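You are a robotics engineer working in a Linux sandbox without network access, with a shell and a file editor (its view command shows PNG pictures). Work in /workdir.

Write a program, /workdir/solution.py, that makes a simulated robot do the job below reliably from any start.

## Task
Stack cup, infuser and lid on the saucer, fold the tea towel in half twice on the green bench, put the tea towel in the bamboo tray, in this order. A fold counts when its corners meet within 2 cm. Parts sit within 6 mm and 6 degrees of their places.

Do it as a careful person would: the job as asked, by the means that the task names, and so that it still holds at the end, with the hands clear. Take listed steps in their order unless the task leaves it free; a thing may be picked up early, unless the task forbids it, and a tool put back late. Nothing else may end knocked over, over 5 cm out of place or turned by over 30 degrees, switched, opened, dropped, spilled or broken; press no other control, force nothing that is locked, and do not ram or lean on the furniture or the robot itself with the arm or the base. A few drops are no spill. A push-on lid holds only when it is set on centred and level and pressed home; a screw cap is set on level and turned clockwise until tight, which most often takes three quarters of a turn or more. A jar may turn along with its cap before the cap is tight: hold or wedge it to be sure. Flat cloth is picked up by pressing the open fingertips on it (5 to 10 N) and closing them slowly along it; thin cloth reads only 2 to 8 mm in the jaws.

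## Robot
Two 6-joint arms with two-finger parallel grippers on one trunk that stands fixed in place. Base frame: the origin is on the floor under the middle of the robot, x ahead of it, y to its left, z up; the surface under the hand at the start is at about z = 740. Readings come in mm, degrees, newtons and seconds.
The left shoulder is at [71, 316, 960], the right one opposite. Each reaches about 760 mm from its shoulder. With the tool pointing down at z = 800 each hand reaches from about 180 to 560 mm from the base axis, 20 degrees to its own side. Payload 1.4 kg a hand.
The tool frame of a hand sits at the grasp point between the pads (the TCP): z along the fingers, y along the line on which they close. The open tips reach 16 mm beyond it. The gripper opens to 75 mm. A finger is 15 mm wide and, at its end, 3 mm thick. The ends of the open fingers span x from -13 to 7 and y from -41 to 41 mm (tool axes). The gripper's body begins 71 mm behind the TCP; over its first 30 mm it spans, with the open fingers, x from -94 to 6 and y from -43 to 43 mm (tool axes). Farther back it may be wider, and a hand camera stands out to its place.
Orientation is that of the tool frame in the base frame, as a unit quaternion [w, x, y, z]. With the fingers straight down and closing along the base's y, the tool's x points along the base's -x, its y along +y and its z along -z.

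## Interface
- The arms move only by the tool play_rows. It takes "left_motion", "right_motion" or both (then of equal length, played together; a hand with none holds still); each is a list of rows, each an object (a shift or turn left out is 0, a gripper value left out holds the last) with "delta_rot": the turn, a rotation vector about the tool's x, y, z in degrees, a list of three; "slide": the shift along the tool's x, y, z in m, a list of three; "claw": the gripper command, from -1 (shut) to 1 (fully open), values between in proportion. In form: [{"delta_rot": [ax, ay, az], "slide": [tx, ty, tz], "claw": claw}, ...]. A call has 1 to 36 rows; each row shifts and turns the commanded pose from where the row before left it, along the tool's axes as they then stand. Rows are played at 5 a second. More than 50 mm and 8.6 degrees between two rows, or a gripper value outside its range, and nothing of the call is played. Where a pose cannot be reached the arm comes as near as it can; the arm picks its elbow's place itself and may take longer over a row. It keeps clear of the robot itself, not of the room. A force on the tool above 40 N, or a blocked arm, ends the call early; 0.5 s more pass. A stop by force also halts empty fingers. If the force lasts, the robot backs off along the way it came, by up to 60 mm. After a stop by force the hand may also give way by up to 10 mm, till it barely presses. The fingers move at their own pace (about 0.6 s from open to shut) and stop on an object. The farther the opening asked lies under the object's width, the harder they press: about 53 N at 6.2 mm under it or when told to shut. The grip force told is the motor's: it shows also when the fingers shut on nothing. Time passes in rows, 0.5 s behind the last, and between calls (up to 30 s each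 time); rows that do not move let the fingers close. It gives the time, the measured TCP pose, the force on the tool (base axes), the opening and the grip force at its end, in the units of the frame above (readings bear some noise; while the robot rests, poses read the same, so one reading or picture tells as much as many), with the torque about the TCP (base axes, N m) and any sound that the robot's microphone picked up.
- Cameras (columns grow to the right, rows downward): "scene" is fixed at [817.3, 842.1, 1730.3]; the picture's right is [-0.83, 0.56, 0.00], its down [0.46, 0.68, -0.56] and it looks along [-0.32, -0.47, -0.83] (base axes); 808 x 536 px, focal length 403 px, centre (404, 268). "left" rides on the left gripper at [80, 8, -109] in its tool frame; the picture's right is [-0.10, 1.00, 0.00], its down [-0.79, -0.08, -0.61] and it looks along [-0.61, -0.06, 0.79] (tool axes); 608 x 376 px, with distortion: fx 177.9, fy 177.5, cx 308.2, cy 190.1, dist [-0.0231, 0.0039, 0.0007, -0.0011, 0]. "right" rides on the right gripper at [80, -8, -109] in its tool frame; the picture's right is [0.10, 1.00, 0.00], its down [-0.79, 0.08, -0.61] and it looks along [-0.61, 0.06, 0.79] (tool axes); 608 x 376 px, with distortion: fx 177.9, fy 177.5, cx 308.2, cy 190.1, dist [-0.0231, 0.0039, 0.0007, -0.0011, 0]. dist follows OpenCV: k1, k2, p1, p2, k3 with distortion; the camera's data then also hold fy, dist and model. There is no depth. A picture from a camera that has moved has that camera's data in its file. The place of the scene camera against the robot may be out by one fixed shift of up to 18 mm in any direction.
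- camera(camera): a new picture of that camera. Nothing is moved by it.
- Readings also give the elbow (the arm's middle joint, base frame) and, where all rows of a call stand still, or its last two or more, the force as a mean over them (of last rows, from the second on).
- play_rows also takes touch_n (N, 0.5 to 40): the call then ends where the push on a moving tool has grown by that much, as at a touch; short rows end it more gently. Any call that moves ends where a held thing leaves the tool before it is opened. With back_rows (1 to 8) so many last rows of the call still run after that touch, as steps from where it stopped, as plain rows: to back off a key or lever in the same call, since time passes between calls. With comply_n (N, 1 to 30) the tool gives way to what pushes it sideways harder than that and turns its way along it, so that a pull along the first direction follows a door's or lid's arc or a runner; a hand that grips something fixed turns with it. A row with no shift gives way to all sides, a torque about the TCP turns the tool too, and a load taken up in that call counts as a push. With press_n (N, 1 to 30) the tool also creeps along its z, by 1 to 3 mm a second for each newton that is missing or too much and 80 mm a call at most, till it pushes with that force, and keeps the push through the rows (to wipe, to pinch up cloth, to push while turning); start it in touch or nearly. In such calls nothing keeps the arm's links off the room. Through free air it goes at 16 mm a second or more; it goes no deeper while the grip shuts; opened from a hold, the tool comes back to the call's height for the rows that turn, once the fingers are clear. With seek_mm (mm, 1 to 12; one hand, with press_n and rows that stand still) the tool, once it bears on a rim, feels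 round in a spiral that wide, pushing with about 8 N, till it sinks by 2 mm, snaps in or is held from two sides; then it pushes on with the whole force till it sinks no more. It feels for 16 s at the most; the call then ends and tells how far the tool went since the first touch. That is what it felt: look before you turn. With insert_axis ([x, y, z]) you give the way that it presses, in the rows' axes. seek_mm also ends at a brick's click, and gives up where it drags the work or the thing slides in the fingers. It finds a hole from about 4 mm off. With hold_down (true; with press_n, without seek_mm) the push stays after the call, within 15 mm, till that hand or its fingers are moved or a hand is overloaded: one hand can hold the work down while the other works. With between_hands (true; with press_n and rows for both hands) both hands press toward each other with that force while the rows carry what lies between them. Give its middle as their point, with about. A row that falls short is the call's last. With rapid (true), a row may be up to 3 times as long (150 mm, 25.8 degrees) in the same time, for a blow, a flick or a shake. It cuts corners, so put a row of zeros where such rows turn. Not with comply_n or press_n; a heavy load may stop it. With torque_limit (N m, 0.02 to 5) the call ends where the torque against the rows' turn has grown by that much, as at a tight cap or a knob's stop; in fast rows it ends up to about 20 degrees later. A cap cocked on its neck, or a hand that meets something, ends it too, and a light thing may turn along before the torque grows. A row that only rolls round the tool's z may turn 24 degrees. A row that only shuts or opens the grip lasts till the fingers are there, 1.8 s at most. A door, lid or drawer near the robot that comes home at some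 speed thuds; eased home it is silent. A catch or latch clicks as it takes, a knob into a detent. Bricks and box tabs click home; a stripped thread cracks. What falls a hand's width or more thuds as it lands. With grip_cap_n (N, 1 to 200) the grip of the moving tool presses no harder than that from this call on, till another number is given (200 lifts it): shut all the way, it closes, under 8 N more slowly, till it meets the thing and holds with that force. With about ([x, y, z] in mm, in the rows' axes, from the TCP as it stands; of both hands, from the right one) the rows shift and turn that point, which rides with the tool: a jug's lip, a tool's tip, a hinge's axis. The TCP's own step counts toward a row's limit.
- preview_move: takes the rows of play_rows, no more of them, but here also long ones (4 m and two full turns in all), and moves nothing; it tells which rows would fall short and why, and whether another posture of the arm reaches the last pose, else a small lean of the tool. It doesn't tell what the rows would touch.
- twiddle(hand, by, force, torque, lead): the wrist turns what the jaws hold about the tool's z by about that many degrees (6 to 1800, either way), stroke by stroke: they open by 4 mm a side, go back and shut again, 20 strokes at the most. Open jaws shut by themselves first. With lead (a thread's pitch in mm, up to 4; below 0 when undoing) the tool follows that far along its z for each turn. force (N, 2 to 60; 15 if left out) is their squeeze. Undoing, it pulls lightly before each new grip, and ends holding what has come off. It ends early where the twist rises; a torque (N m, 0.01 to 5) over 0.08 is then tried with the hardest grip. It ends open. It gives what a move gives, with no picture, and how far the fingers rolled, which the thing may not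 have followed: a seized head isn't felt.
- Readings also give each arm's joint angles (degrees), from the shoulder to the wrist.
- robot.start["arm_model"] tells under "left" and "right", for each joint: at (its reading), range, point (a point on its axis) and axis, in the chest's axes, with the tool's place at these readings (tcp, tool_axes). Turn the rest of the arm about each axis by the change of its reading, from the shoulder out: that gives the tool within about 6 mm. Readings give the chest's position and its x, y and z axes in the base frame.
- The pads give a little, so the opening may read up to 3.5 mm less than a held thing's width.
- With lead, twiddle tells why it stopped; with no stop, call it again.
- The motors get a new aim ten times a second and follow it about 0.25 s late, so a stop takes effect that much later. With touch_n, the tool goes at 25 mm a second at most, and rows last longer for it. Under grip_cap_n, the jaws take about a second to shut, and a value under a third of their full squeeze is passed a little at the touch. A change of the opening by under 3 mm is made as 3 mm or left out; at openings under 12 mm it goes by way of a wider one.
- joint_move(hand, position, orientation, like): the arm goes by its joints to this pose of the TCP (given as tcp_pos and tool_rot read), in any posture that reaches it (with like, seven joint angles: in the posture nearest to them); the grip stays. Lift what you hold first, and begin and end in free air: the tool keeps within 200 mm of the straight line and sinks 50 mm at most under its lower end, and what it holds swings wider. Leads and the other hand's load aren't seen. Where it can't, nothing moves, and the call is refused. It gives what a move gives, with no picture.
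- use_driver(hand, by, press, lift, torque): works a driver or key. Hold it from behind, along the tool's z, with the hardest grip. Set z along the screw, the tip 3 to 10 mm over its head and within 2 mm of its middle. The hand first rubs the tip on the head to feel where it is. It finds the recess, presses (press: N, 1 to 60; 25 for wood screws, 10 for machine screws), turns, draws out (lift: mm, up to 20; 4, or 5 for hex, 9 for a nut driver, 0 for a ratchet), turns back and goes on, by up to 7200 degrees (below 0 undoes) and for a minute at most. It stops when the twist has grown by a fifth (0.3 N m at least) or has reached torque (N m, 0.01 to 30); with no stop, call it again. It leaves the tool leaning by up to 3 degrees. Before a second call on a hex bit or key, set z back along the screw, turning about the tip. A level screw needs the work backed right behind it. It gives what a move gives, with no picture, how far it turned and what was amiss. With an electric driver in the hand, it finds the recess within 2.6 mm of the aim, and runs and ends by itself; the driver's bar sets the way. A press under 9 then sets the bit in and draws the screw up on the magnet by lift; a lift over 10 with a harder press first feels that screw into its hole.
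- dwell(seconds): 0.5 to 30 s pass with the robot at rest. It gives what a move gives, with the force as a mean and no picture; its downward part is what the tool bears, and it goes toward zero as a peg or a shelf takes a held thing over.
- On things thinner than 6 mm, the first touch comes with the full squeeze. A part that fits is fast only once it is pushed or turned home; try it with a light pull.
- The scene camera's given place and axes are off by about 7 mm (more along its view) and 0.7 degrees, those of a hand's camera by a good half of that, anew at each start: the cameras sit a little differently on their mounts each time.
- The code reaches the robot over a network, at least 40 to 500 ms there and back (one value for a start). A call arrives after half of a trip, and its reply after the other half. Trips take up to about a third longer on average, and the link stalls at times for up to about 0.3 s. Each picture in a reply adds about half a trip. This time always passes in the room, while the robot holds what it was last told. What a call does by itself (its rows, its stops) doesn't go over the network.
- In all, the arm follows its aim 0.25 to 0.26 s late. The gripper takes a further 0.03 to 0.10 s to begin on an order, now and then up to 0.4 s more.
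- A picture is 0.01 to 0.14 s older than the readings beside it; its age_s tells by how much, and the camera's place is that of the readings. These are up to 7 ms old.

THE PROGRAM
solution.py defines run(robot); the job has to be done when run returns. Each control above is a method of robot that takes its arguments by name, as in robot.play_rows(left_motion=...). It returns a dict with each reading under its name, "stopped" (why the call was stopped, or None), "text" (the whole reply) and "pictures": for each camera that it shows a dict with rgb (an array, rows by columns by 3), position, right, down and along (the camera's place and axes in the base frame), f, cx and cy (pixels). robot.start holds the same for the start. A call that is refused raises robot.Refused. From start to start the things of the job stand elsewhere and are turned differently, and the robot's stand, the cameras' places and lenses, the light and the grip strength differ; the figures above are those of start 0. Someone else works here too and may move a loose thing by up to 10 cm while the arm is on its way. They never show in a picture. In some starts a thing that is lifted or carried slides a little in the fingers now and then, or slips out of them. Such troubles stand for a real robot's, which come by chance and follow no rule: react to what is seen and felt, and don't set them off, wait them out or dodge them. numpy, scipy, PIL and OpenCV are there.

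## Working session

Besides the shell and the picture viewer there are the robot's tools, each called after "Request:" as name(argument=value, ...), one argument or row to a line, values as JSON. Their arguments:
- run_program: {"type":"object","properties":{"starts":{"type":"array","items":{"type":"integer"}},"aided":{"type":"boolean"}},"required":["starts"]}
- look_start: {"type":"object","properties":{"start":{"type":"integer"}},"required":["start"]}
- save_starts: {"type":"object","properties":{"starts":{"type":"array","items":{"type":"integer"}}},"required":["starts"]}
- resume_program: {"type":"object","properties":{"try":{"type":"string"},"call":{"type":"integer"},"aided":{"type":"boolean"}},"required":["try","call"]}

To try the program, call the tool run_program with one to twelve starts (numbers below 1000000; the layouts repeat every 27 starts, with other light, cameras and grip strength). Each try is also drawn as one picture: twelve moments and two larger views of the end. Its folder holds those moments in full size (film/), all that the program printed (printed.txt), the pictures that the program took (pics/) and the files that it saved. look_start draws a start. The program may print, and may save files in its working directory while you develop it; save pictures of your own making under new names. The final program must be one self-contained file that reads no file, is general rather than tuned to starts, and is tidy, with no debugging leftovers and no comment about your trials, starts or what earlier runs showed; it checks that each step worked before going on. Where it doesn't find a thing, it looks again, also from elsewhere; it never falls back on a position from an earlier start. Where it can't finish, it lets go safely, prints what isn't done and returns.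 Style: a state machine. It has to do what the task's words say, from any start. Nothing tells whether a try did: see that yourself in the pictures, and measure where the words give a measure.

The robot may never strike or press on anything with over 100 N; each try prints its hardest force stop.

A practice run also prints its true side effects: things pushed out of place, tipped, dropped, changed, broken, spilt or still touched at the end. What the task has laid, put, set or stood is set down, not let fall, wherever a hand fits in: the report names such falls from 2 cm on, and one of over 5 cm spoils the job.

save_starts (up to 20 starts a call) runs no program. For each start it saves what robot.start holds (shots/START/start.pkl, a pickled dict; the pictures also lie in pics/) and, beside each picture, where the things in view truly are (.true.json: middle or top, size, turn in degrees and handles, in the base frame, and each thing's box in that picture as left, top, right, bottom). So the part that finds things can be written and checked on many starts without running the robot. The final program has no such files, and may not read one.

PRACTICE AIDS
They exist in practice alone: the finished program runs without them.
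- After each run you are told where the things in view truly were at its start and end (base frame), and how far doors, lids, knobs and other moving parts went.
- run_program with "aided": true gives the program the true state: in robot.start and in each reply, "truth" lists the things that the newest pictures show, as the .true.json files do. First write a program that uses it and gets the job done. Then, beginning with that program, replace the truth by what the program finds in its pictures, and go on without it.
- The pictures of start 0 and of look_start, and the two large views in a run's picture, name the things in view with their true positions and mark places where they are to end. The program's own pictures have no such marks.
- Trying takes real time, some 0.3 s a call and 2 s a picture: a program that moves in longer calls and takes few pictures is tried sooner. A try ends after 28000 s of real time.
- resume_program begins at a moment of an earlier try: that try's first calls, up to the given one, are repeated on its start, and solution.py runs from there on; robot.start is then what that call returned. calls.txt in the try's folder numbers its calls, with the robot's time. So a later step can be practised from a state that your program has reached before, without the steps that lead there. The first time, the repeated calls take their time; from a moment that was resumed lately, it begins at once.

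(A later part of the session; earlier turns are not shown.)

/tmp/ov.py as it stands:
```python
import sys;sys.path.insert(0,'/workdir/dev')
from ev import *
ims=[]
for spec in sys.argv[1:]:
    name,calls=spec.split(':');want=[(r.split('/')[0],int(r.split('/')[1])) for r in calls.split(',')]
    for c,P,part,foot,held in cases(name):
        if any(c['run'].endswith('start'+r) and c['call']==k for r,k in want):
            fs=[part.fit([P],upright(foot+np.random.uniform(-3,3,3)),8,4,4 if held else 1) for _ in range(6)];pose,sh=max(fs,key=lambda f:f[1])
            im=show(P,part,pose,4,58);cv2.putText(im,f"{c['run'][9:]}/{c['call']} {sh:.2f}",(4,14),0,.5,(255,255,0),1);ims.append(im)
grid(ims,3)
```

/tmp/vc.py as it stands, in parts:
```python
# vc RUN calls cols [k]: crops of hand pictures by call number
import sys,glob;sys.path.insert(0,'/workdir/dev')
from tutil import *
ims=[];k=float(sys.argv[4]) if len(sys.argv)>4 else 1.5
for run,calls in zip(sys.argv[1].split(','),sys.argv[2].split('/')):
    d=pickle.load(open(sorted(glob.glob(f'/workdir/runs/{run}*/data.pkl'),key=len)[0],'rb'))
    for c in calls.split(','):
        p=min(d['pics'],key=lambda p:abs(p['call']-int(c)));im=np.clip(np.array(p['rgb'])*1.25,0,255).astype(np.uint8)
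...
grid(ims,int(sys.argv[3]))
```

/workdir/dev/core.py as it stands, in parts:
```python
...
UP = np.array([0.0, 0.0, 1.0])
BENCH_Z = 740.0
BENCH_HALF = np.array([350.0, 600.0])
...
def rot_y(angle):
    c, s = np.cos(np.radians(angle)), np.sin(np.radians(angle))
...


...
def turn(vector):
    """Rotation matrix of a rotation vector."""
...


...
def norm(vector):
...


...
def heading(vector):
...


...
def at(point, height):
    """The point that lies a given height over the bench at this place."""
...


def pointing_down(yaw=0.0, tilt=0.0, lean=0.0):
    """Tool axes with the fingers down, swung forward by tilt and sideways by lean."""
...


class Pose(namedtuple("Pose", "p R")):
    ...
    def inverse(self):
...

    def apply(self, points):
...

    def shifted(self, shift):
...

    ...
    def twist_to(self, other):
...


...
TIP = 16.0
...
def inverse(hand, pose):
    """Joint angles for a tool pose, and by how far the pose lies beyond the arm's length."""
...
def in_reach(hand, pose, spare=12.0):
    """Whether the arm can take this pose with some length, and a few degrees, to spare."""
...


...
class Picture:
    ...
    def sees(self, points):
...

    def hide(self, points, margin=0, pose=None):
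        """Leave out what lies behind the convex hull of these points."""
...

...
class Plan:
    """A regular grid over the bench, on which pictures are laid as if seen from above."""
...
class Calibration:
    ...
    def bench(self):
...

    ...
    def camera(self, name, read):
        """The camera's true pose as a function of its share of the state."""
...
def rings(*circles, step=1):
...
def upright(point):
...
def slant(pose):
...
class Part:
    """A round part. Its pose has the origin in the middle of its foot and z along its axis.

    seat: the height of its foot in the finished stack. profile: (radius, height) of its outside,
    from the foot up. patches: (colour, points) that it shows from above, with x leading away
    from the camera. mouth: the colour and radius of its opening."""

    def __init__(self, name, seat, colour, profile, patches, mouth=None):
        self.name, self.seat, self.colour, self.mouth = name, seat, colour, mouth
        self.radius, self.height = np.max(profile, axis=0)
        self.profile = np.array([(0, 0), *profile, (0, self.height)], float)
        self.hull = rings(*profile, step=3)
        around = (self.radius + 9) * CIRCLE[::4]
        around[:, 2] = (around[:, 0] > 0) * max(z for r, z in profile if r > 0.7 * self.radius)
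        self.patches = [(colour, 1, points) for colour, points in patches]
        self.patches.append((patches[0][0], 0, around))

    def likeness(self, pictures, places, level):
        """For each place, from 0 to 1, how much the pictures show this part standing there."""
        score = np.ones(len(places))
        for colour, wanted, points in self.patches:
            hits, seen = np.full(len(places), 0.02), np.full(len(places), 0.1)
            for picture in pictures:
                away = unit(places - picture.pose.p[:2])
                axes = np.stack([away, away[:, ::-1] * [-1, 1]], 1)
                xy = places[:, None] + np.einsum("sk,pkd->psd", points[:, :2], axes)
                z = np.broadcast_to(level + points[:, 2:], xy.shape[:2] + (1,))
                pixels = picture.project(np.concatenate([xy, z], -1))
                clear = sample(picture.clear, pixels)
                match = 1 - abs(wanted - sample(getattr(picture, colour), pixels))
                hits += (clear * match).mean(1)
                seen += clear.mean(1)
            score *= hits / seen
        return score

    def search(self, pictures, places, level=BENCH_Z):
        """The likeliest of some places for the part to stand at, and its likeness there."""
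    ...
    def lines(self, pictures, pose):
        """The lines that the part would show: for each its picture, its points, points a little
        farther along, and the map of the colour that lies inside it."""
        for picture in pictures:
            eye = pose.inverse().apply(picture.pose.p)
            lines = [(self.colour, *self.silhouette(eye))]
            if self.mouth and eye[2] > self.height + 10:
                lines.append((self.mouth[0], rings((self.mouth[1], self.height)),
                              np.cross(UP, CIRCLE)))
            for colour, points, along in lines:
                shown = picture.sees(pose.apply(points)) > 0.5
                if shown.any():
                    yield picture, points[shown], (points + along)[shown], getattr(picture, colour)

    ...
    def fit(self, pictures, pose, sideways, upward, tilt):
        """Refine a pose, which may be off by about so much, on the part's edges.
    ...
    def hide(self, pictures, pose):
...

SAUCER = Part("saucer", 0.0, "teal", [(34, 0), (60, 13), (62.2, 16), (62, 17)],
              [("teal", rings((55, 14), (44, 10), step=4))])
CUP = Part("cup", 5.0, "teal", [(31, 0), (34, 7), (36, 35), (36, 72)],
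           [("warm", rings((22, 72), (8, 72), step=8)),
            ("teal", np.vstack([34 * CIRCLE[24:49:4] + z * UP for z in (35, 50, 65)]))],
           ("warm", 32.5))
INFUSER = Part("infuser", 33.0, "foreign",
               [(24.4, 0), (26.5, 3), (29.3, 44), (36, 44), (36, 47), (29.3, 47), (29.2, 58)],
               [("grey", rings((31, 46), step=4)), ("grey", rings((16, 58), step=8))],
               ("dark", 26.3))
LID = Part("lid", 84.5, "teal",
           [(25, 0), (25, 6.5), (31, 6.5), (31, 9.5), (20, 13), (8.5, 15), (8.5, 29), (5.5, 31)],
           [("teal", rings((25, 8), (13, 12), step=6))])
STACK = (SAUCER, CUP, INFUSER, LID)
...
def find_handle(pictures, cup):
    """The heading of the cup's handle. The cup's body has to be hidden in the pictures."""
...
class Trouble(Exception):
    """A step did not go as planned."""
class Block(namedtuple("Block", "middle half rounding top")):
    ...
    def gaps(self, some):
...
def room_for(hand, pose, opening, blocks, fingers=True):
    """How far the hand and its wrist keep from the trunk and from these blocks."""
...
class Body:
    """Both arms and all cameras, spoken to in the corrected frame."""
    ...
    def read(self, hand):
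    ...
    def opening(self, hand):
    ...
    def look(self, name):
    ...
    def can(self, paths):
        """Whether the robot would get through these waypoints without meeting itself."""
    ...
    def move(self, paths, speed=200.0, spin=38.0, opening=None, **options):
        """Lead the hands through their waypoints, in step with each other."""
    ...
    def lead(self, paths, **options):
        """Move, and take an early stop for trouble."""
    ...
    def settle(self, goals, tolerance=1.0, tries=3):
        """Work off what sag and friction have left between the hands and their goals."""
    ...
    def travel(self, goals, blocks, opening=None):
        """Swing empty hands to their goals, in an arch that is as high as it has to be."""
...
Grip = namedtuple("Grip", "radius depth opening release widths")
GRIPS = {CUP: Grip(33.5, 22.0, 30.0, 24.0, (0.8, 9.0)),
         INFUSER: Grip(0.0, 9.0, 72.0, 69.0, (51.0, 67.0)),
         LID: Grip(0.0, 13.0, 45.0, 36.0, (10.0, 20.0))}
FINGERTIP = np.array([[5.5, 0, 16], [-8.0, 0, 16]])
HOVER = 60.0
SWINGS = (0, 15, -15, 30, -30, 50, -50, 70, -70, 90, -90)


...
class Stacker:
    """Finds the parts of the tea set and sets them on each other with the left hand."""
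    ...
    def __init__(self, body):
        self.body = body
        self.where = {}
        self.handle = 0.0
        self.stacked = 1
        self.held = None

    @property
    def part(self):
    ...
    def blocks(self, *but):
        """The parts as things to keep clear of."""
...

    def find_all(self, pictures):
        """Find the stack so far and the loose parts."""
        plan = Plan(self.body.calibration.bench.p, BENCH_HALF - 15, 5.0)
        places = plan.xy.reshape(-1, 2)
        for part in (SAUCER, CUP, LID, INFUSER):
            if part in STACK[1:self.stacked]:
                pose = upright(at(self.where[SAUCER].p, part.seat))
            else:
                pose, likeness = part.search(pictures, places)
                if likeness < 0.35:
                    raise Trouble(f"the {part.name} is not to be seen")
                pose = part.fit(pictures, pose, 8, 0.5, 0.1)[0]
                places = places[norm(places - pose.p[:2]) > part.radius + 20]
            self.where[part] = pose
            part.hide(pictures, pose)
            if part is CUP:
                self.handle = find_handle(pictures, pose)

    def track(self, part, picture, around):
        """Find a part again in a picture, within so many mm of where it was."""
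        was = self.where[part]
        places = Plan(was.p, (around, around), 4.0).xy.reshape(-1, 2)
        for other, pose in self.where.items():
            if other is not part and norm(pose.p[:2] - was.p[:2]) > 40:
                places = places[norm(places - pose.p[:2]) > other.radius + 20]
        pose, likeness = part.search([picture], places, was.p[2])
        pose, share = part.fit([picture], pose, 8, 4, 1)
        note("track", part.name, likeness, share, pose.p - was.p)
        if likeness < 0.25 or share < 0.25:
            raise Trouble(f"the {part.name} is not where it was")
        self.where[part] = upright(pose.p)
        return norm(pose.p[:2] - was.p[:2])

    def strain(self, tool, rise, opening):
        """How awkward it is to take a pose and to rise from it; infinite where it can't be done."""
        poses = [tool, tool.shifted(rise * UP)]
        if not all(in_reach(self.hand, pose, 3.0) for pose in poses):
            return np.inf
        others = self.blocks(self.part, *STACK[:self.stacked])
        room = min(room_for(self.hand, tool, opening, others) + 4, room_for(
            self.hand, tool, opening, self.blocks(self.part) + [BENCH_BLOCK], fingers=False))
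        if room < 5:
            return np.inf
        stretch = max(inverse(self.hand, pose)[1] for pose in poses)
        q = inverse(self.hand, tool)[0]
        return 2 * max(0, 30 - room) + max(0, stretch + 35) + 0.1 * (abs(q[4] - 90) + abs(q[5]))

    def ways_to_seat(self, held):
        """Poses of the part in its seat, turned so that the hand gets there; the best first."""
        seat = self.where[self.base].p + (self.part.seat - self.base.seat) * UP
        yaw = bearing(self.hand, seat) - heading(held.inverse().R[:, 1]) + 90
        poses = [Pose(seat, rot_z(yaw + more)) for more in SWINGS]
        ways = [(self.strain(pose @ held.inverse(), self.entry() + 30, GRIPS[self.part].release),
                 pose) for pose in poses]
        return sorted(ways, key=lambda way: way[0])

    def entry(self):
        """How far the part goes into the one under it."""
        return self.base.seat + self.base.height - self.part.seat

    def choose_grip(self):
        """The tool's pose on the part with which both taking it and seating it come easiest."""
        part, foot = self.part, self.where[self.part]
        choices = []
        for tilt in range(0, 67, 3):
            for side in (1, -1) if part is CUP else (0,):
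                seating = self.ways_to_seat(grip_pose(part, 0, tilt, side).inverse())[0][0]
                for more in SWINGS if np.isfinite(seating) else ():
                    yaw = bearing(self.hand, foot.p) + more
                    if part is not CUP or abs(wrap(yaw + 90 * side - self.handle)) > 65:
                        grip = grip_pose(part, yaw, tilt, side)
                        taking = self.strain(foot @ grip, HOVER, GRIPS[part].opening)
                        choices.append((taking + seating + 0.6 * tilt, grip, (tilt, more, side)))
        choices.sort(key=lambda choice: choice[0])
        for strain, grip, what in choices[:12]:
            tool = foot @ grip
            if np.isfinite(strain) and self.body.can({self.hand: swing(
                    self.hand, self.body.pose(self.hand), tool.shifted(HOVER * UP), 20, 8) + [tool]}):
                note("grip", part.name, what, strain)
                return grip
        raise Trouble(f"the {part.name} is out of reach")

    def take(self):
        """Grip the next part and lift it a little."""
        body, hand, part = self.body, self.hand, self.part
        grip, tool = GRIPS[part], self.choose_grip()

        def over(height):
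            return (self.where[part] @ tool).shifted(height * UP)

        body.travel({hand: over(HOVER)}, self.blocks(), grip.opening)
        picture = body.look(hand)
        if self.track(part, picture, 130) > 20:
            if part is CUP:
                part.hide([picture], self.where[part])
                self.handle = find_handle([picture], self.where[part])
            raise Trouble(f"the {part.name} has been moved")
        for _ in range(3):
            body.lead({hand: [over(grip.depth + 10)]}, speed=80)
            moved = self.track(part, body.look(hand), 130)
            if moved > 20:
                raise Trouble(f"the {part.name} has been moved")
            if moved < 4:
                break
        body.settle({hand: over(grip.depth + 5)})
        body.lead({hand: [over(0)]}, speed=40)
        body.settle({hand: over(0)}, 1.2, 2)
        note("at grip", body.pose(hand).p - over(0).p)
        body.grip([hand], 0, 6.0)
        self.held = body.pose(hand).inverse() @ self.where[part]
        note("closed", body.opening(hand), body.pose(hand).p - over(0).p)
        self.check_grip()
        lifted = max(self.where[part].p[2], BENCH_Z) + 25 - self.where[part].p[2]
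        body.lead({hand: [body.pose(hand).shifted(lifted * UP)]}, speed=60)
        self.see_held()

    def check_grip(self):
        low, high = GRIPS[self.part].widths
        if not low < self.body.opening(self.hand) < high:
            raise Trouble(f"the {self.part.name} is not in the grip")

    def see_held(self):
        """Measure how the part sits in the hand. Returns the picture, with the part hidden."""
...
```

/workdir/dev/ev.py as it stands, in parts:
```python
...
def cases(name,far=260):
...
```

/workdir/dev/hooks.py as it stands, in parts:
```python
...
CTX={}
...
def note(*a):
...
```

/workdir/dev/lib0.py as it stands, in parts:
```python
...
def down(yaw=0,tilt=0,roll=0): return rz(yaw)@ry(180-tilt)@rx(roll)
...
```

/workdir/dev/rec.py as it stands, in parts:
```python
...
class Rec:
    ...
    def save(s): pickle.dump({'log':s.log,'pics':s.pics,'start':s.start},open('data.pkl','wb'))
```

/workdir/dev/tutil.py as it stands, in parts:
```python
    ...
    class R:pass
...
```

```bash
cd /workdir; python3 /tmp/ov.py CUP:17/19,3/35,23/25,2/21,2/24 INFUSER:26/55 >/dev/null; python3 - <<'E'
import sys;sys.path.insert(0,'/workdir/dev')
from ev import *
for c,P,part,foot,held in cases('CUP'):
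    if held and (c['run'][9:],c['call']) in(('17',19),('3',35),('23',25),('2',21),('2',24)): print(c['run'],c['call'],c['T']['infuser cup']['tilt'],c['w'])
E
```

```text
041_start2 21 4 6.5
041_start2 24 8 6.5
042_start17 19 4 6.0
042_start23 25 2 7.8
042_start3 35 3 7.3
```

View /tmp/a.png

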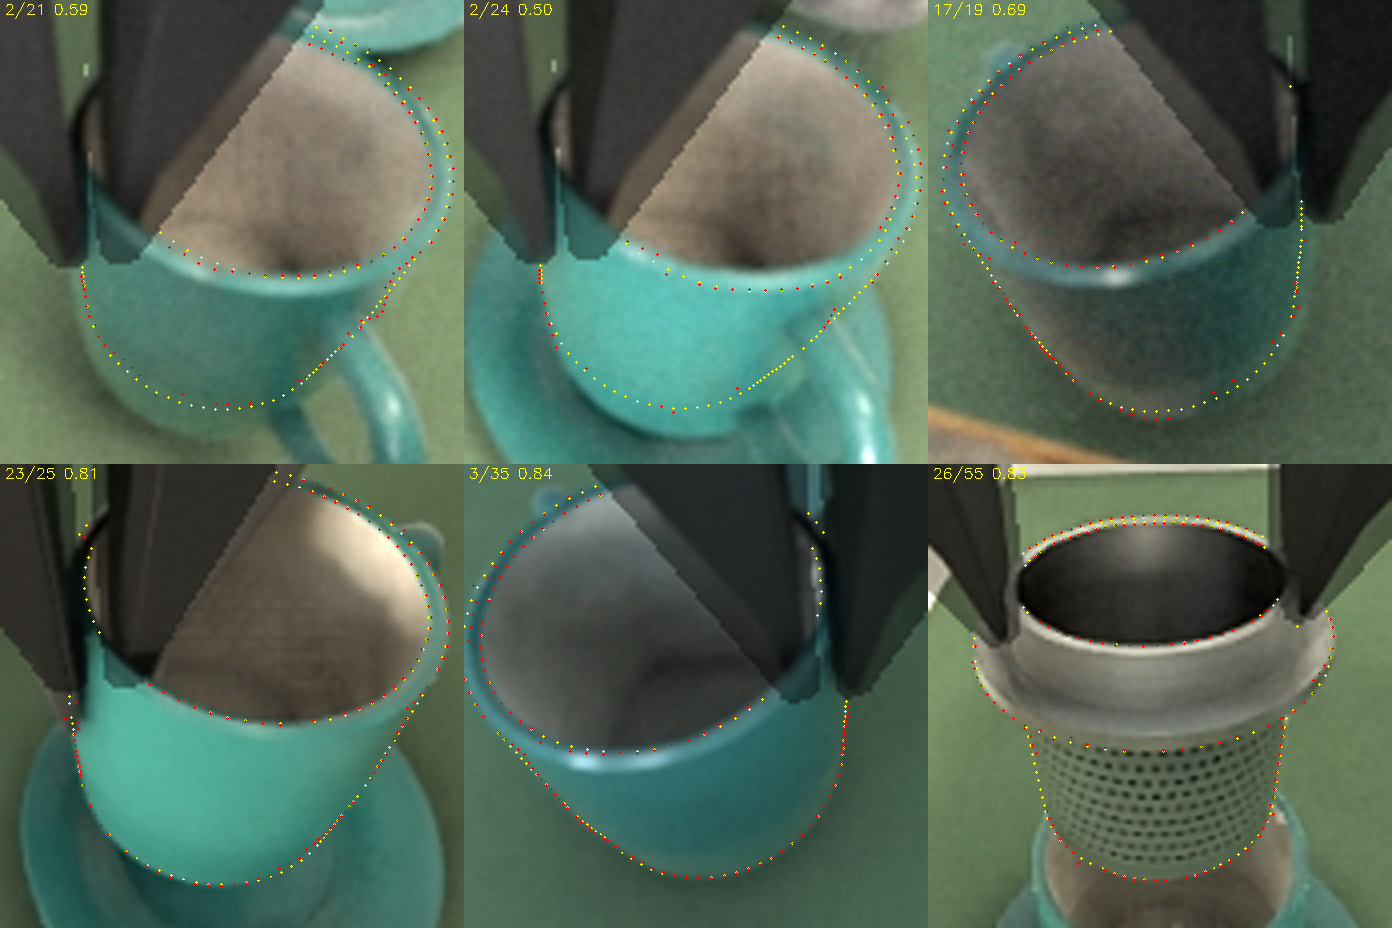

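```bash
cd /workdir; python3 - <<'E'
s=open('src/c_parts.py').read()
s=s.replace('''    seat: the height of its foot in the finished stack. profile: (radius, height) of its outside,
    from the foot up. patches: (colour, points) that it shows from above, with x leading away
    from the camera. mouth: the colour and radius of its opening."""

    def __init__(self, name, seat, colour, profile, patches, mouth=None):
        self.name, self.seat, self.colour, self.mouth = name, seat, colour, mouth
''','''    seat: the height of its foot in the finished stack. entry: how far it goes into the part
    under it. profile: (radius, height) of its outside, from the foot up. patches: (colour, points)
    that it shows from above, with x leading away from the camera. mouth: the colour and radius
    of its opening."""

    def __init__(self, name, seat, entry, colour, profile, patches, mouth=None):
        self.name, self.seat, self.entry = name, seat, entry
        self.colour, self.mouth = colour, mouth
''')
s=s.replace('"saucer", 0.0,','"saucer", 0.0, 0.0,').replace('"cup", 5.0,','"cup", 5.0, 12.0,').replace('"infuser", 33.0,','"infuser", 33.0, 44.0,').replace('"lid", 84.5,','"lid", 84.5, 6.5,')
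s=s.replace('''        for picture in pictures:
            eye = pose''','''        sunk = self.mouth and abs(pose.p[2] - BENCH_Z - self.seat) < 10 < self.seat
        for picture in pictures:
            eye = pose''').replace("sunk = self.mouth and abs(pose.p[2] - BENCH_Z - self.seat) < 10 < self.seat","seated = abs(pose.p[2] - BENCH_Z - self.seat) < min(8, self.seat / 2)")
s=s.replace('''                shown = picture.sees(pose.apply(points)) > 0.5
''','''                shown = picture.sees(pose.apply(points)) > 0.5
                shown &= points[:, 2] >= seated * self.entry
''')
open('src/c_parts.py','w').write(s)

s=open('src/f_stack.py').read()
s=s.replace('''GRIPS = {CUP: Grip(33.5, 22.0, 30.0, 24.0, (0.8, 9.0)),
         INFUSER: Grip(0.0, 9.0, 72.0, 69.0, (51.0, 67.0)),
         LID: Grip(0.0, 13.0, 45.0, 36.0, (10.0, 20.0))}''','''GRIPS = {CUP: Grip(34.0, 22.0, 30.0, 24.0, (0.8, 11.0)),
         INFUSER: Grip(0.0, 9.5, 68.0, 68.0, (51.0, 64.0)),
         LID: Grip(0.0, 14.0, 45.0, 36.0, (10.0, 20.0))}''')
s=s.replace('HOVER = 60.0\n','HOVER = 60.0\nBORNE_OUT = 0.5\n')
s=s.replace('''        self.held = None

    @property''','''        self.held = self.taken_at = None

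    @property''',1)
a=s.index('    def find_all(');b=s.index('    def strain(')
s=s[:a]+'''    def find_all(self, pictures):
        """Find the stack so far and the loose parts."""
        plan = Plan(self.body.calibration.bench.p, BENCH_HALF - 15, 5.0)
        places = plan.xy.reshape(-1, 2)
        for part in (SAUCER, CUP, LID, INFUSER):
            if part in STACK[1:self.stacked]:
                pose = upright(at(self.where[SAUCER].p, part.seat))
            else:
                pose, likeness = part.search(pictures, places)
                if likeness < 0.35:
                    raise Trouble(f"the {part.name} is not to be seen")
                pose = part.fit(pictures, pose, 8, 1, 0.1)[0]
                places = places[norm(places - pose.p[:2]) > part.radius + 20]
            self.where[part] = pose
            part.hide(pictures, pose)
            if part is CUP and self.stacked == 1:
                self.handle = find_handle(pictures, pose)

    def measure(self, part, picture, sideways, upward, tilt=1.0):
        """Fit a standing part near where it was, past the others. Returns the pose found."""
        was, eye = self.where[part], picture.pose.p
        for other, pose in self.where.items():
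            aside = norm(pose.p[:2] - was.p[:2]) > 25
            if norm(pose.p - eye) < norm(was.p - eye) if aside else other.seat > part.seat:
                other.hide([picture], pose)
        pose, share = part.fit([picture], was, sideways, upward, tilt)
        note("measure", part.name, share, pose.p - was.p, slant(pose))
        if share < BORNE_OUT:
            raise Trouble(f"the {part.name} is not where it was")
        self.where[part] = upright(pose.p)
        return pose

'''+s[b:]
a=s.index('    def entry(self)');b=s.index('    def choose_grip(')
s=s[:a]+s[b:]
s=s.replace('self.entry() + 30','self.part.entry + 30')
a=s.index('    def take(self)')
s=s[:a]+'''    def take(self):
        """Grip the next part and lift it a little."""
        body, hand, part = self.body, self.hand, self.part
        grip, tool = GRIPS[part], self.choose_grip()

        def over(height):
            return (self.where[part] @ tool).shifted(height * UP)

        body.travel({hand: over(HOVER)}, self.blocks(), grip.opening)
        self.measure(part, body.look(hand), 18, 5)
        body.lead({hand: [over(grip.depth + 10)]}, speed=80)
        self.measure(part, body.look(hand), 6, 3)
        body.settle({hand: over(grip.depth + 5)})
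        body.lead({hand: [over(2)]}, speed=40)
        self.measure(part, body.look(hand), 4, 3)
        body.settle({hand: over(0)}, 1.0, 3)
        note("at grip", body.pose(hand).p - over(0).p)
        body.grip([hand], 0, 6.0)
        self.taken_at = self.where[part]
        self.held = body.pose(hand).inverse() @ self.taken_at
        note("closed", body.opening(hand), body.pose(hand).p - over(0).p)
        self.check_grip()
        stacked = norm(self.taken_at.p[:2] - self.where[self.base].p[:2]) < 25
        body.lead({hand: [body.pose(hand).shifted((25 + stacked * part.entry) * UP)]}, speed=60)
        self.see_held()

    def check_grip(self):
        low, high = GRIPS[self.part].widths
        if not low < self.body.opening(self.hand) < high:
            raise Trouble(f"the {self.part.name} is not in the grip")

    def see_held(self):
        """Measure how the part sits in the hand, in which it may have slid or swung."""
        self.check_grip()
        picture = self.body.look(self.hand)
        tool, pad = self.body.pose(self.hand), upright([0, 0, TIP - 6])
        fits = []
        for angle in (0, 4, -4, 8, -8, 14, -14):
            swung = tool @ pad @ Pose(-pad.p, rot_y(angle)) @ self.held
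            swung = tool @ Pose(pad.p, rot_y(angle)) @ pad.inverse() @ self.held
            pose, share = self.part.fit([picture], swung, 5, 8, 4)
            fits.append((share - 0.004 * abs(angle), pose))
        share, pose = max(fits, key=lambda fit: fit[0])
        note("held", self.part.name, share, (tool @ self.held).twist_to(pose), slant(pose))
        if share < 0.8 * BORNE_OUT:
            raise Trouble(f"the {self.part.name} has shifted in the grip")
        self.held, self.where[self.part] = tool.inverse() @ pose, pose
        return picture

    def carrying(self, goal, height):
        """The part's poses on its way to a goal: level at this height, then up beside the goal."""
        start = self.body.pose(self.hand) @ self.held
        way = goal.p[:2] - start.p[:2]
        share = np.clip(1 - (self.part.radius + SAUCER.radius) / (norm(way) + 1e-6), 0, 1)
        beside, top = start.p[:2] + share * way, max(height, goal.p[2] - BENCH_Z)
        low = [at(start.p, height), at(beside, height)] if share else []
        corners = np.array([start.p, *low, at(beside, top), at(goal.p, top), goal.p])
        along = np.r_[0, np.cumsum(norm(np.diff(corners, axis=0)) + 1e-3)]
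        marks = np.unique(np.r_[along, np.linspace(0, along[-1], 14)])[1:]
        spin = start.twist_to(goal)[3:]
        return [Pose(np.array([np.interp(mark, along, column) for column in corners.T]),
                     turn(spin * mark / along[-1]) @ start.R) for mark in marks]

    def carry(self, goals):
        """Bring the part to the first of these poses it can reach, no higher than it has to."""
        hand, part, others = self.hand, self.part, self.blocks(self.part)
        skirt = rings((65 if part is CUP else part.radius, 0), (0, 0), step=6)
        for goal in goals:
            for height in (25, 45, 75, 95, 115):
                feet = self.carrying(goal, height)
                path = [foot @ self.held.inverse() for foot in feet]
                load = np.vstack([np.c_[foot.apply(skirt), np.zeros(len(skirt))] for foot in feet])
                if (all(block.gaps(load).min() > 7 for block in others)
                        and all(in_reach(hand, pose, 0.0) for pose in path)
                        and min(room_for(hand, pose, self.body.opening(hand), others)
                                for pose in path) > 5 and self.body.can({hand: path})):
                    note("carry", height)
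                    self.body.lead({hand: path}, speed=130, spin=30)
                    return goal
        raise Trouble(f"no free way for the {part.name}")

    def seat(self):
        """Carry the held part to the stack, line it up, lower it and let go."""
        body, hand, part, base = self.body, self.hand, self.part, self.base
        ways = [pose.shifted((part.entry + 22) * UP)
                for strain, pose in self.ways_to_seat(self.held)[:5] if np.isfinite(strain)]
        turned = self.carry(ways).R

        def over(height):
            foot = self.where[base].p + (part.seat - base.seat + height) * UP
            return Pose(foot, turned) @ self.held.inverse()

        self.measure(base, self.see_held(), 12, 4)
        for _ in range(4):
            body.lead({hand: [over(part.entry + 5)]}, speed=50)
            body.settle({hand: over(part.entry + 5)}, 1.0, 2)
            self.measure(base, self.see_held(), 4, 2)
            off = over(part.entry + 5).p - body.pose(hand).p
            note("off", off)
            if norm(off[:2]) < 1.2:
                break
        for height in (*np.linspace(part.entry, 1, 2 + int(part.entry / 20)), -2.5):
            body.move({hand: [over(height)]}, speed=30)
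            note("down", body.pose(hand).p - over(0).p, body.state[hand + "_wrist_force"])
        self.see_held()
        note("before release", self.where[part].p - self.where[base].p)
        self.let_go()
        self.stacked += 1

    def let_go(self):
        """Open the fingers and draw them up and clear."""
        body, hand, part = self.body, self.hand, self.part
        foot = body.pose(hand) @ self.held
        self.where[part], self.held = upright(foot.p), None
        if part is CUP:
            self.handle += heading(foot.R[:, 0])
        body.grip([hand], GRIPS[part].release, 5.0)
        body.move({hand: [body.pose(hand).shifted(50 * UP)]}, speed=60)

    def put_back(self):
        """Set the held part down where it was taken, or else where it is, and let go."""
        body, hand = self.body, self.hand
        if (body.pose(hand) @ self.held).p[2] > self.taken_at.p[2] + 10:
            try:
                self.carry([self.taken_at.shifted(22 * UP)])
            except Trouble as trouble:
                print(trouble)
            drop = (body.pose(hand) @ self.held).p[2] - BENCH_Z + 3
            body.move({hand: [body.pose(hand).shifted(-drop * UP)]}, speed=25, touch_n=8)
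        self.let_go()

    def sits_well(self):
        """Whether the topmost part sits level, centred and fully down."""
        part, picture = self.base, self.body.look(self.hand)
        pose = self.measure(part, picture, 8, 6, 6)
        off = pose.p - self.measure(SAUCER, picture, 8, 4).p - part.seat * UP
        note("SEATED", part.name, off, slant(pose))
        return norm(off[:2]) < 4.5 and off[2] < 3.5 and slant(pose) < 4.5

    def follow_stack(self, pictures):
        """Find the saucer anew, and with it what stands on it."""
        for part in STACK[self.stacked:]:
            part.hide(pictures, self.where[part])
        places = Plan(self.where[SAUCER].p, (130, 130), 4.0).xy.reshape(-1, 2)
        pose, likeness = SAUCER.search(pictures, places)
        if likeness < 0.3:
            raise Trouble("the saucer is not to be seen")
        pose = SAUCER.fit(pictures, pose, 8, 1, 0.1)[0]
        for part in STACK[:self.stacked]:
            self.where[part] = upright(at(pose.p, part.seat))
'''
s=s.replace("            swung = tool @ pad @ Pose(-pad.p, rot_y(angle)) @ self.held\n","")
open('src/f_stack.py','w').write(s)
E
python3 dev/build.py; cat > solution.py <<'E'
import sys;sys.path.insert(0,'/workdir/dev')
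from core import *
from rec import Rec
import hooks,traceback
def run(robot):
    r=Rec(robot);hooks.CTX['rec']=r;b=r.body=Body(r);s=Stacker(b)
    def survey():
        pics=[]
        for x,z,tl,yw in((300,980,0,0),(400,950,28,15)):
            b.travel({'left':Pose(np.array([x,300.,z]),pointing_down(yw,tl)),'right':Pose(np.array([x,-300.,z]),pointing_down(-yw,tl))},s.blocks(),75)
            pics+=[b.look('left'),b.look('scene')]
        s.find_all(pics);note('found',[w.p for w in s.where.values()],s.handle)
    try:
        survey();tries=0
        while s.stacked<4 and tries<3:
            try:
                s.take();s.seat()
                try:
                    if not s.sits_well(): note('BAD SEAT')
                except Trouble as t: note('NOCHECK',t)
            except Trouble as t:
                note('TROUBLE',t,b.opening('left'));tries+=1;b.look('scene')
                if s.held is not None and b.opening('left')>1: s.put_back()
                s.held=None;b.move({'left':[b.pose('left').shifted(40*UP)]});survey()
        b.move({'left':[b.pose('left').shifted(30*UP)]});b.look('left');b.look('scene')
    except Exception: traceback.print_exc(file=sys.stdout)
    r.save()
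E
python3 /tmp/plan.py 0 3 2>&1 | tail -5
```

```text
Traceback (most recent call last):
  File "/tmp/plan.py", line 14, in <module>
    b.pose=lambda h:B.pose(b,h);g=s.choose_grip();s.held=g.inverse();tool=(s.where[s.part]@g).shifted(25*UP);b.pose=lambda h:tool;s.carry()
                                                                                                                                  ~~~~~~~^^
TypeError: Stacker.carry() missing 1 required positional argument: 'goals'
```

Request:
run_program(
  starts=[23,8,17,12],
  aided=true,
)

```text
start 23: the program ran to its end; ended at 105 s after 111 calls; force stops 4, the hardest at 40 N; side effects: none; picture: runs/043_start23/film.png
truly, at the start (base frame, mm): saucer middle [557.0, 174.0, 748.0], turned -101.0 degrees; infuser cup middle [374.0, 231.0, 776.0], turned -69.0 degrees; steel infuser middle [737.0, 51.0, 769.0], turned -79.0 degrees; cup lid middle [531.0, 325.0, 755.0], turned 115.0 degrees; tea towel middle [510.0, -145.0, 741.0], its own corners [[355.0, -372.0, 741.0], [666.0, -374.0, 741.0], [667.0, 84.0, 741.0], [353.0, 83.0, 743.0]], 100% lying open; green bench top [645.0, -150.0, 740.0], turned -90.0 degrees; linen tray top [495.0, -520.0, 745.0], turned -90.0 degrees; bamboo tray middle [495.0, -520.0, 755.0], turned -90.0 degrees
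truly, at the end (base frame, mm): saucer middle [557.0, 174.0, 748.0], turned -101.0 degrees; infuser cup middle [569.0, 179.0, 781.0], turned 19.0 degrees; steel infuser middle [709.0, 25.0, 769.0], turned -126.0 degrees; cup lid middle [531.0, 325.0, 755.0], turned 115.0 degrees; tea towel middle [510.0, -145.0, 741.0], its own corners [[355.0, -372.0, 741.0], [666.0, -374.0, 741.0], [667.0, 84.0, 741.0], [353.0, 83.0, 743.0]], 100% lying open; green bench top [645.0, -150.0, 740.0], turned -90.0 degrees; linen tray top [495.0, -520.0, 745.0], turned -90.0 degrees; bamboo tray middle [495.0, -520.0, 755.0], turned -90.0 degrees
[40 35] SEATED cup [-1.1,-0.1,0.6] 0.15
[53 49] TROUBLE the infuser is not in the grip 64.60
[74 70] TROUBLE the arm stopped (stopped in row 2 (left hand): the force on the tool passed its limit at 40 N (the readings are from after the stop); the commanded pose is now the measured one) 68.00
[98 95] TROUBLE the infuser is not in the grip 0.00

start 8: the program ran to its end; ended at 103 s after 100 calls; force stops 0; side effects: none; picture: runs/043_start8/film.png
truly, at the start (base frame, mm): saucer middle [486.0, 256.0, 748.0], turned -90.0 degrees; infuser cup middle [264.0, 371.0, 776.0], turned -104.0 degrees; steel infuser middle [743.0, 234.0, 769.0], turned 163.0 degrees; cup lid middle [476.0, 386.0, 755.0], turned -95.0 degrees; tea towel middle [397.0, -30.0, 741.0], its own corners [[229.0, -247.0, 741.0], [539.0, -268.0, 741.0], [567.0, 189.0, 741.0], [254.0, 207.0, 743.0]], 99% lying open; green bench top [545.0, -50.0, 740.0], turned -90.0 degrees; linen tray top [395.0, -420.0, 745.0], turned -90.0 degrees; bamboo tray middle [395.0, -420.0, 755.0], turned -90.0 degrees
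truly, at the end (base frame, mm): saucer middle [486.0, 256.0, 748.0], turned -90.0 degrees; infuser cup middle [474.0, 248.0, 781.0], turned -145.0 degrees; steel infuser middle [488.0, 255.0, 802.0], turned 163.0 degrees; cup lid middle [487.0, 255.0, 840.0], turned -113.0 degrees; tea towel middle [397.0, -30.0, 741.0], its own corners [[229.0, -247.0, 741.0], [539.0, -268.0, 741.0], [567.0, 189.0, 741.0], [254.0, 207.0, 743.0]], 99% lying open; green bench top [545.0, -50.0, 740.0], turned -90.0 degrees; linen tray top [395.0, -420.0, 745.0], turned -90.0 degrees; bamboo tray middle [395.0, -420.0, 755.0], turned -90.0 degrees
[39 39] SEATED cup [-0.2,-0.0,0.8] 0.17
[69 72] SEATED infuser [4.3,-1.5,0.1] 0.08
[69 72] BAD SEAT
[97 101] SEATED lid [1.7,-0.8,0.8] 1.12

start 17: the program ran to its end; ended at 108 s after 107 calls; force stops 0; side effects: none; picture: runs/043_start17/film.png
truly, at the start (base frame, mm): saucer middle [460.0, 343.0, 748.0], turned -80.0 degrees; infuser cup middle [242.0, 377.0, 776.0], turned 62.0 degrees; steel infuser middle [599.0, 383.0, 769.0], turned 141.0 degrees; cup lid middle [731.0, 358.0, 755.0], turned 56.0 degrees; tea towel middle [378.0, -3.0, 741.0], its own corners [[230.0, -234.0, 741.0], [540.0, -228.0, 741.0], [529.0, 230.0, 741.0], [215.0, 221.0, 743.0]], 99% lying open; green bench top [545.0, 0.0, 740.0], turned -90.0 degrees; linen tray top [395.0, -370.0, 745.0], turned -90.0 degrees; bamboo tray middle [395.0, -370.0, 755.0], turned -90.0 degrees
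truly, at the end (base frame, mm): saucer middle [460.0, 343.0, 748.0], turned -80.0 degrees; infuser cup middle [471.0, 351.0, 781.0], turned 31.0 degrees; steel infuser middle [458.0, 343.0, 802.0], turned 140.0 degrees; cup lid middle [458.0, 343.0, 840.0], turned 61.0 degrees; tea towel middle [378.0, -3.0, 741.0], its own corners [[230.0, -234.0, 741.0], [540.0, -228.0, 741.0], [529.0, 230.0, 741.0], [215.0, 221.0, 743.0]], 99% lying open; green bench top [545.0, 0.0, 740.0], turned -90.0 degrees; linen tray top [395.0, -370.0, 745.0], turned -90.0 degrees; bamboo tray middle [395.0, -370.0, 755.0], turned -90.0 degrees
[36 37] SEATED cup [-1.4,0.4,1.4] 0.20
[71 72] SEATED infuser [0.5,1.4,-0.9] 0.88
[104 106] SEATED lid [-0.8,0.2,0.4] 0.42

start 12: the program ran to its end; ended at 101 s after 103 calls; force stops 0; side effects: none; picture: runs/043_start12/film.png
truly, at the start (base frame, mm): saucer middle [291.0, 284.0, 748.0], turned -21.0 degrees; infuser cup middle [503.0, 393.0, 776.0], turned -175.0 degrees; steel infuser middle [667.0, 73.0, 769.0], turned 131.0 degrees; cup lid middle [657.0, 306.0, 755.0], turned 75.0 degrees; tea towel middle [390.0, -107.0, 741.0], its own corners [[239.0, -336.0, 741.0], [549.0, -333.0, 741.0], [543.0, 124.0, 741.0], [229.0, 118.0, 743.0]], 99% lying open; green bench top [545.0, -100.0, 740.0], turned -90.0 degrees; linen tray top [395.0, -470.0, 745.0], turned -90.0 degrees
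truly, at the end (base frame, mm): saucer middle [291.0, 284.0, 748.0], turned -21.0 degrees; infuser cup middle [278.0, 286.0, 781.0], turned 178.0 degrees; steel infuser middle [293.0, 288.0, 802.0], turned 75.0 degrees; cup lid middle [292.0, 287.0, 840.0], turned 145.0 degrees; tea towel middle [390.0, -107.0, 741.0], its own corners [[239.0, -336.0, 741.0], [549.0, -333.0, 741.0], [543.0, 124.0, 741.0], [229.0, 118.0, 743.0]], 99% lying open; green bench top [545.0, -100.0, 740.0], turned -90.0 degrees; linen tray top [395.0, -470.0, 745.0], turned -90.0 degrees; bamboo tray middle [395.0, -470.0, 755.0], turned -90.0 degrees
[38 35] SEATED cup [-0.1,0.6,1.1] 0.40
[70 69] SEATED infuser [1.0,1.5,-0.0] 0.43
[100 99] SEATED lid [1.0,2.5,0.7] 0.67
```

```bash
cd /workdir; tail -n +18 runs/043_start23/notes.txt | cut -c1-140; echo; sed -n 18,45p runs/043_start8/notes.txt | cut -c1-140;  python3 /tmp/vc.py 043_start23 44,46,50,68,70,88,90,94 4 1.9; python3 - <<'E'
import pickle
d=pickle.load(open('/workdir/runs/043_start23/data.pkl','rb'))
for i,(n,k,r,t) in enumerate(d['log']):
    if n=='play_rows' and (r['stopped'] or 50<i<58 or 70<i<80): print(i+1,r['t'],len(k.get('left_motion',[])),r['left_tcp_pos'],r['left_wrist_force'],r['left_width'],r['left_joint angles'],(r['stopped'] or '')[:60])
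E
```

```text
[34 29] down [1.1,0.5,12.8] [-5.1,0.9,-0.7]
[35 30] down [-0.5,-0.6,0.3] [2.7,0.1,0.9]
[36 31] down [-0.6,0.4,-0.7] [3.6,-0.4,5.7]
[37 31] held cup 0.77 [0.0,-0.5,-0.0,-0.4,-0.0,-0.0] 0.33
[37 31] before release [-0.6,-0.2,4.6]
[40 35] measure cup 0.97 [-1.0,0.1,1.7] 0.15
[40 35] measure saucer 0.92 [-0.5,0.1,0.7] 0.09
[40 35] SEATED cup [-1.1,-0.1,0.6] 0.15
[41 35] grip infuser (60, 15, 0) 77.66
[44 39] measure infuser 0.91 [11.8,-4.1,0.3] 0.06
[46 41] measure infuser 0.91 [2.8,-1.1,0.3] 0.03
[49 43] measure infuser 0.86 [0.8,-0.9,0.5] 0.08
[52 45] at grip [2.8,0.4,4.1]
[53 49] closed 64.60 [2.2,0.7,3.9]
[53 49] TROUBLE the infuser is not in the grip 64.60
[65 59] found [[551.0,175.9,741.0],[551.0,175.9,745.0],[528.6,326.4,740.3],[730.0,35.1,739.7]] 381.37
[66 59] grip infuser (60, 15, 0) 81.88
[69 64] measure infuser 0.88 [11.9,-2.9,0.1] 0.16
[71 66] measure infuser 0.87 [6.1,-2.5,2.4] 0.06
[74 70] TROUBLE the arm stopped (stopped in row 2 (left hand): the force on the tool passed its limit at 40 N (the readings are from after t
[84 76] found [[551.0,175.8,740.9],[551.0,175.8,745.0],[498.1,326.2,739.7],[733.5,30.2,739.5]] 381.37
[85 76] grip infuser (60, 0, 0) 84.40
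[88 82] measure infuser 0.83 [11.9,-4.6,-1.3] 0.30
[90 83] measure infuser 0.87 [3.6,-4.2,1.8] 0.30
[95 87] measure infuser 0.90 [1.6,-2.9,-1.4] 0.24
[96 89] at grip [11.1,-11.9,12.9]
[98 95] closed 0.00 [10.1,-11.0,14.3]
[98 95] TROUBLE the infuser is not in the grip 0.00
[108 102] found [[550.9,175.8,740.9],[550.9,175.8,745.0],[497.9,327.3,739.8],[705.1,29.2,739.9]] 381.37

[33 32] down [1.1,0.4,14.9] [2.4,-0.4,-0.6]
[34 33] down [0.4,-0.8,1.9] [-0.2,0.0,-0.7]
[35 34] down [-0.3,-0.4,-1.0] [-0.8,1.2,5.6]
[36 34] held cup 0.82 [-0.5,0.2,0.2,-0.0,0.3,-0.0] 0.26
[36 34] before release [-0.3,-0.2,4.8]
[39 39] measure cup 0.95 [-0.0,0.5,1.2] 0.17
[39 39] measure saucer 0.85 [-0.2,0.3,0.2] 0.05
[39 39] SEATED cup [-0.2,-0.0,0.8] 0.17
[40 39] grip infuser (57, 0, 0) 34.20
[43 42] measure infuser 0.81 [-0.7,1.1,-0.2] 0.09
[45 44] measure infuser 0.94 [1.4,-1.6,0.2] 0.06
[48 47] measure infuser 0.79 [0.6,1.4,0.0] 0.07
[51 50] at grip [0.9,1.4,0.0]
[52 53] closed 63.40 [1.3,1.2,0.3]
[54 55] held infuser 0.80 [0.3,1.4,1.4,-3.2,0.1,0.0] 3.27
[55 55] carry 75
[57 59] held infuser 0.81 [-1.3,0.2,-0.2,0.2,0.5,-0.0] 1.23
[57 59] measure cup 0.78 [0.2,-0.2,-0.7] 0.13
[60 61] held infuser 0.83 [0.1,0.1,0.0,0.1,-0.0,0.0] 0.49
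[60 61] measure cup 0.83 [0.2,0.4,-0.4] 0.13
[60 61] off [0.3,0.6,-0.4]
[61 63] down [-0.8,0.9,43.8] [0.4,-1.0,2.0]
[62 64] down [0.6,0.7,30.0] [-1.3,0.0,1.8]
[63 65] down [0.2,-0.6,15.4] [-0.3,-0.1,1.9]
[64 67] down [-0.3,1.0,1.0] [-0.2,-0.3,1.1]
[65 68] down [2.8,-0.6,0.1] [-1.2,0.5,3.2]
[66 68] held infuser 0.83 [3.3,-0.7,0.3,-0.0,0.6,-0.2] 0.64
[66 68] before release [7.2,-1.4,29.1]
52 45.3 1 [736.5, 49.0, 812.6] [5.4, -0.9, 5.0] 67.7 [23.6, 79.9, 0.0, 36.1, -0.8, 105.6, 4.7] 
53 48.8 13 [735.9, 49.3, 812.4] [-5.1, 2.4, 4.7] 64.6 [23.6, 79.6, 0.0, 36.6, -0.9, 105.2, 4.6] 
55 51.0 4 [731.7, 50.5, 805.6] [-6.4, 2.4, 4.9] 68.0 [23.5, 79.7, 0.0, 36.7, 0.8, 104.8, 4.9] 
56 52.6 5 [725.3, 49.2, 838.4] [-3.6, 1.5, 0.6] 68.0 [23.6, 77.1, 0.0, 32.0, 11.4, 103.9, 5.3] 
57 53.5 1 [727.6, 48.3, 888.4] [-6.2, 1.8, 0.5] 68.0 [23.6, 75.5, 0.0, 24.7, 18.8, 103.8, 5.3] 
72 67.2 2 [742.7, 25.3, 849.0] [-2.0, 0.0, 6.2] 68.0 [24.9, 83.7, 0.0, 22.0, 7.1, 104.8, 4.9] 
73 68.4 2 [738.2, 21.0, 825.5] [4.9, -3.7, -1.5] 68.0 [25.0, 83.9, 0.0, 26.2, 3.6, 103.1, 5.7] stopped in row 2 (left hand): the force on the tool passed i
74 69.6 2 [739.9, 24.8, 815.4] [-0.9, -0.5, -2.1] 68.0 [25.0, 85.8, 0.0, 24.5, 3.4, 104.7, 5.7] stopped in row 2 (left hand): the force on the tool passed i
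76 70.6 1 [740.1, 25.7, 860.4] [5.7, -2.8, -1.3] 68.0 [25.0, 81.0, 0.0, 24.3, 8.0, 104.7, 5.4] 
78 74.4 15 [304.4, 296.4, 974.0] [2.3, 0.2, 0.1] 74.8 [1.2, -0.9, 0.0, 106.1, 70.0, 89.9, -2.6] 
96 88.7 2 [748.3, 8.9, 822.9] [-7.9, 3.0, -2.0] 68.0 [22.6, 86.8, 0.0, 24.7, -3.0, 87.9, -2.9] stopped in row 2 (left hand): the force on the tool passed i
97 89.9 13 [744.2, 10.5, 815.4] [7.1, -2.6, -2.2] 54.1 [22.7, 86.0, 0.0, 26.7, -2.5, 88.2, -2.9] stopped in row 2 (left hand): the force on the tool passed i
```

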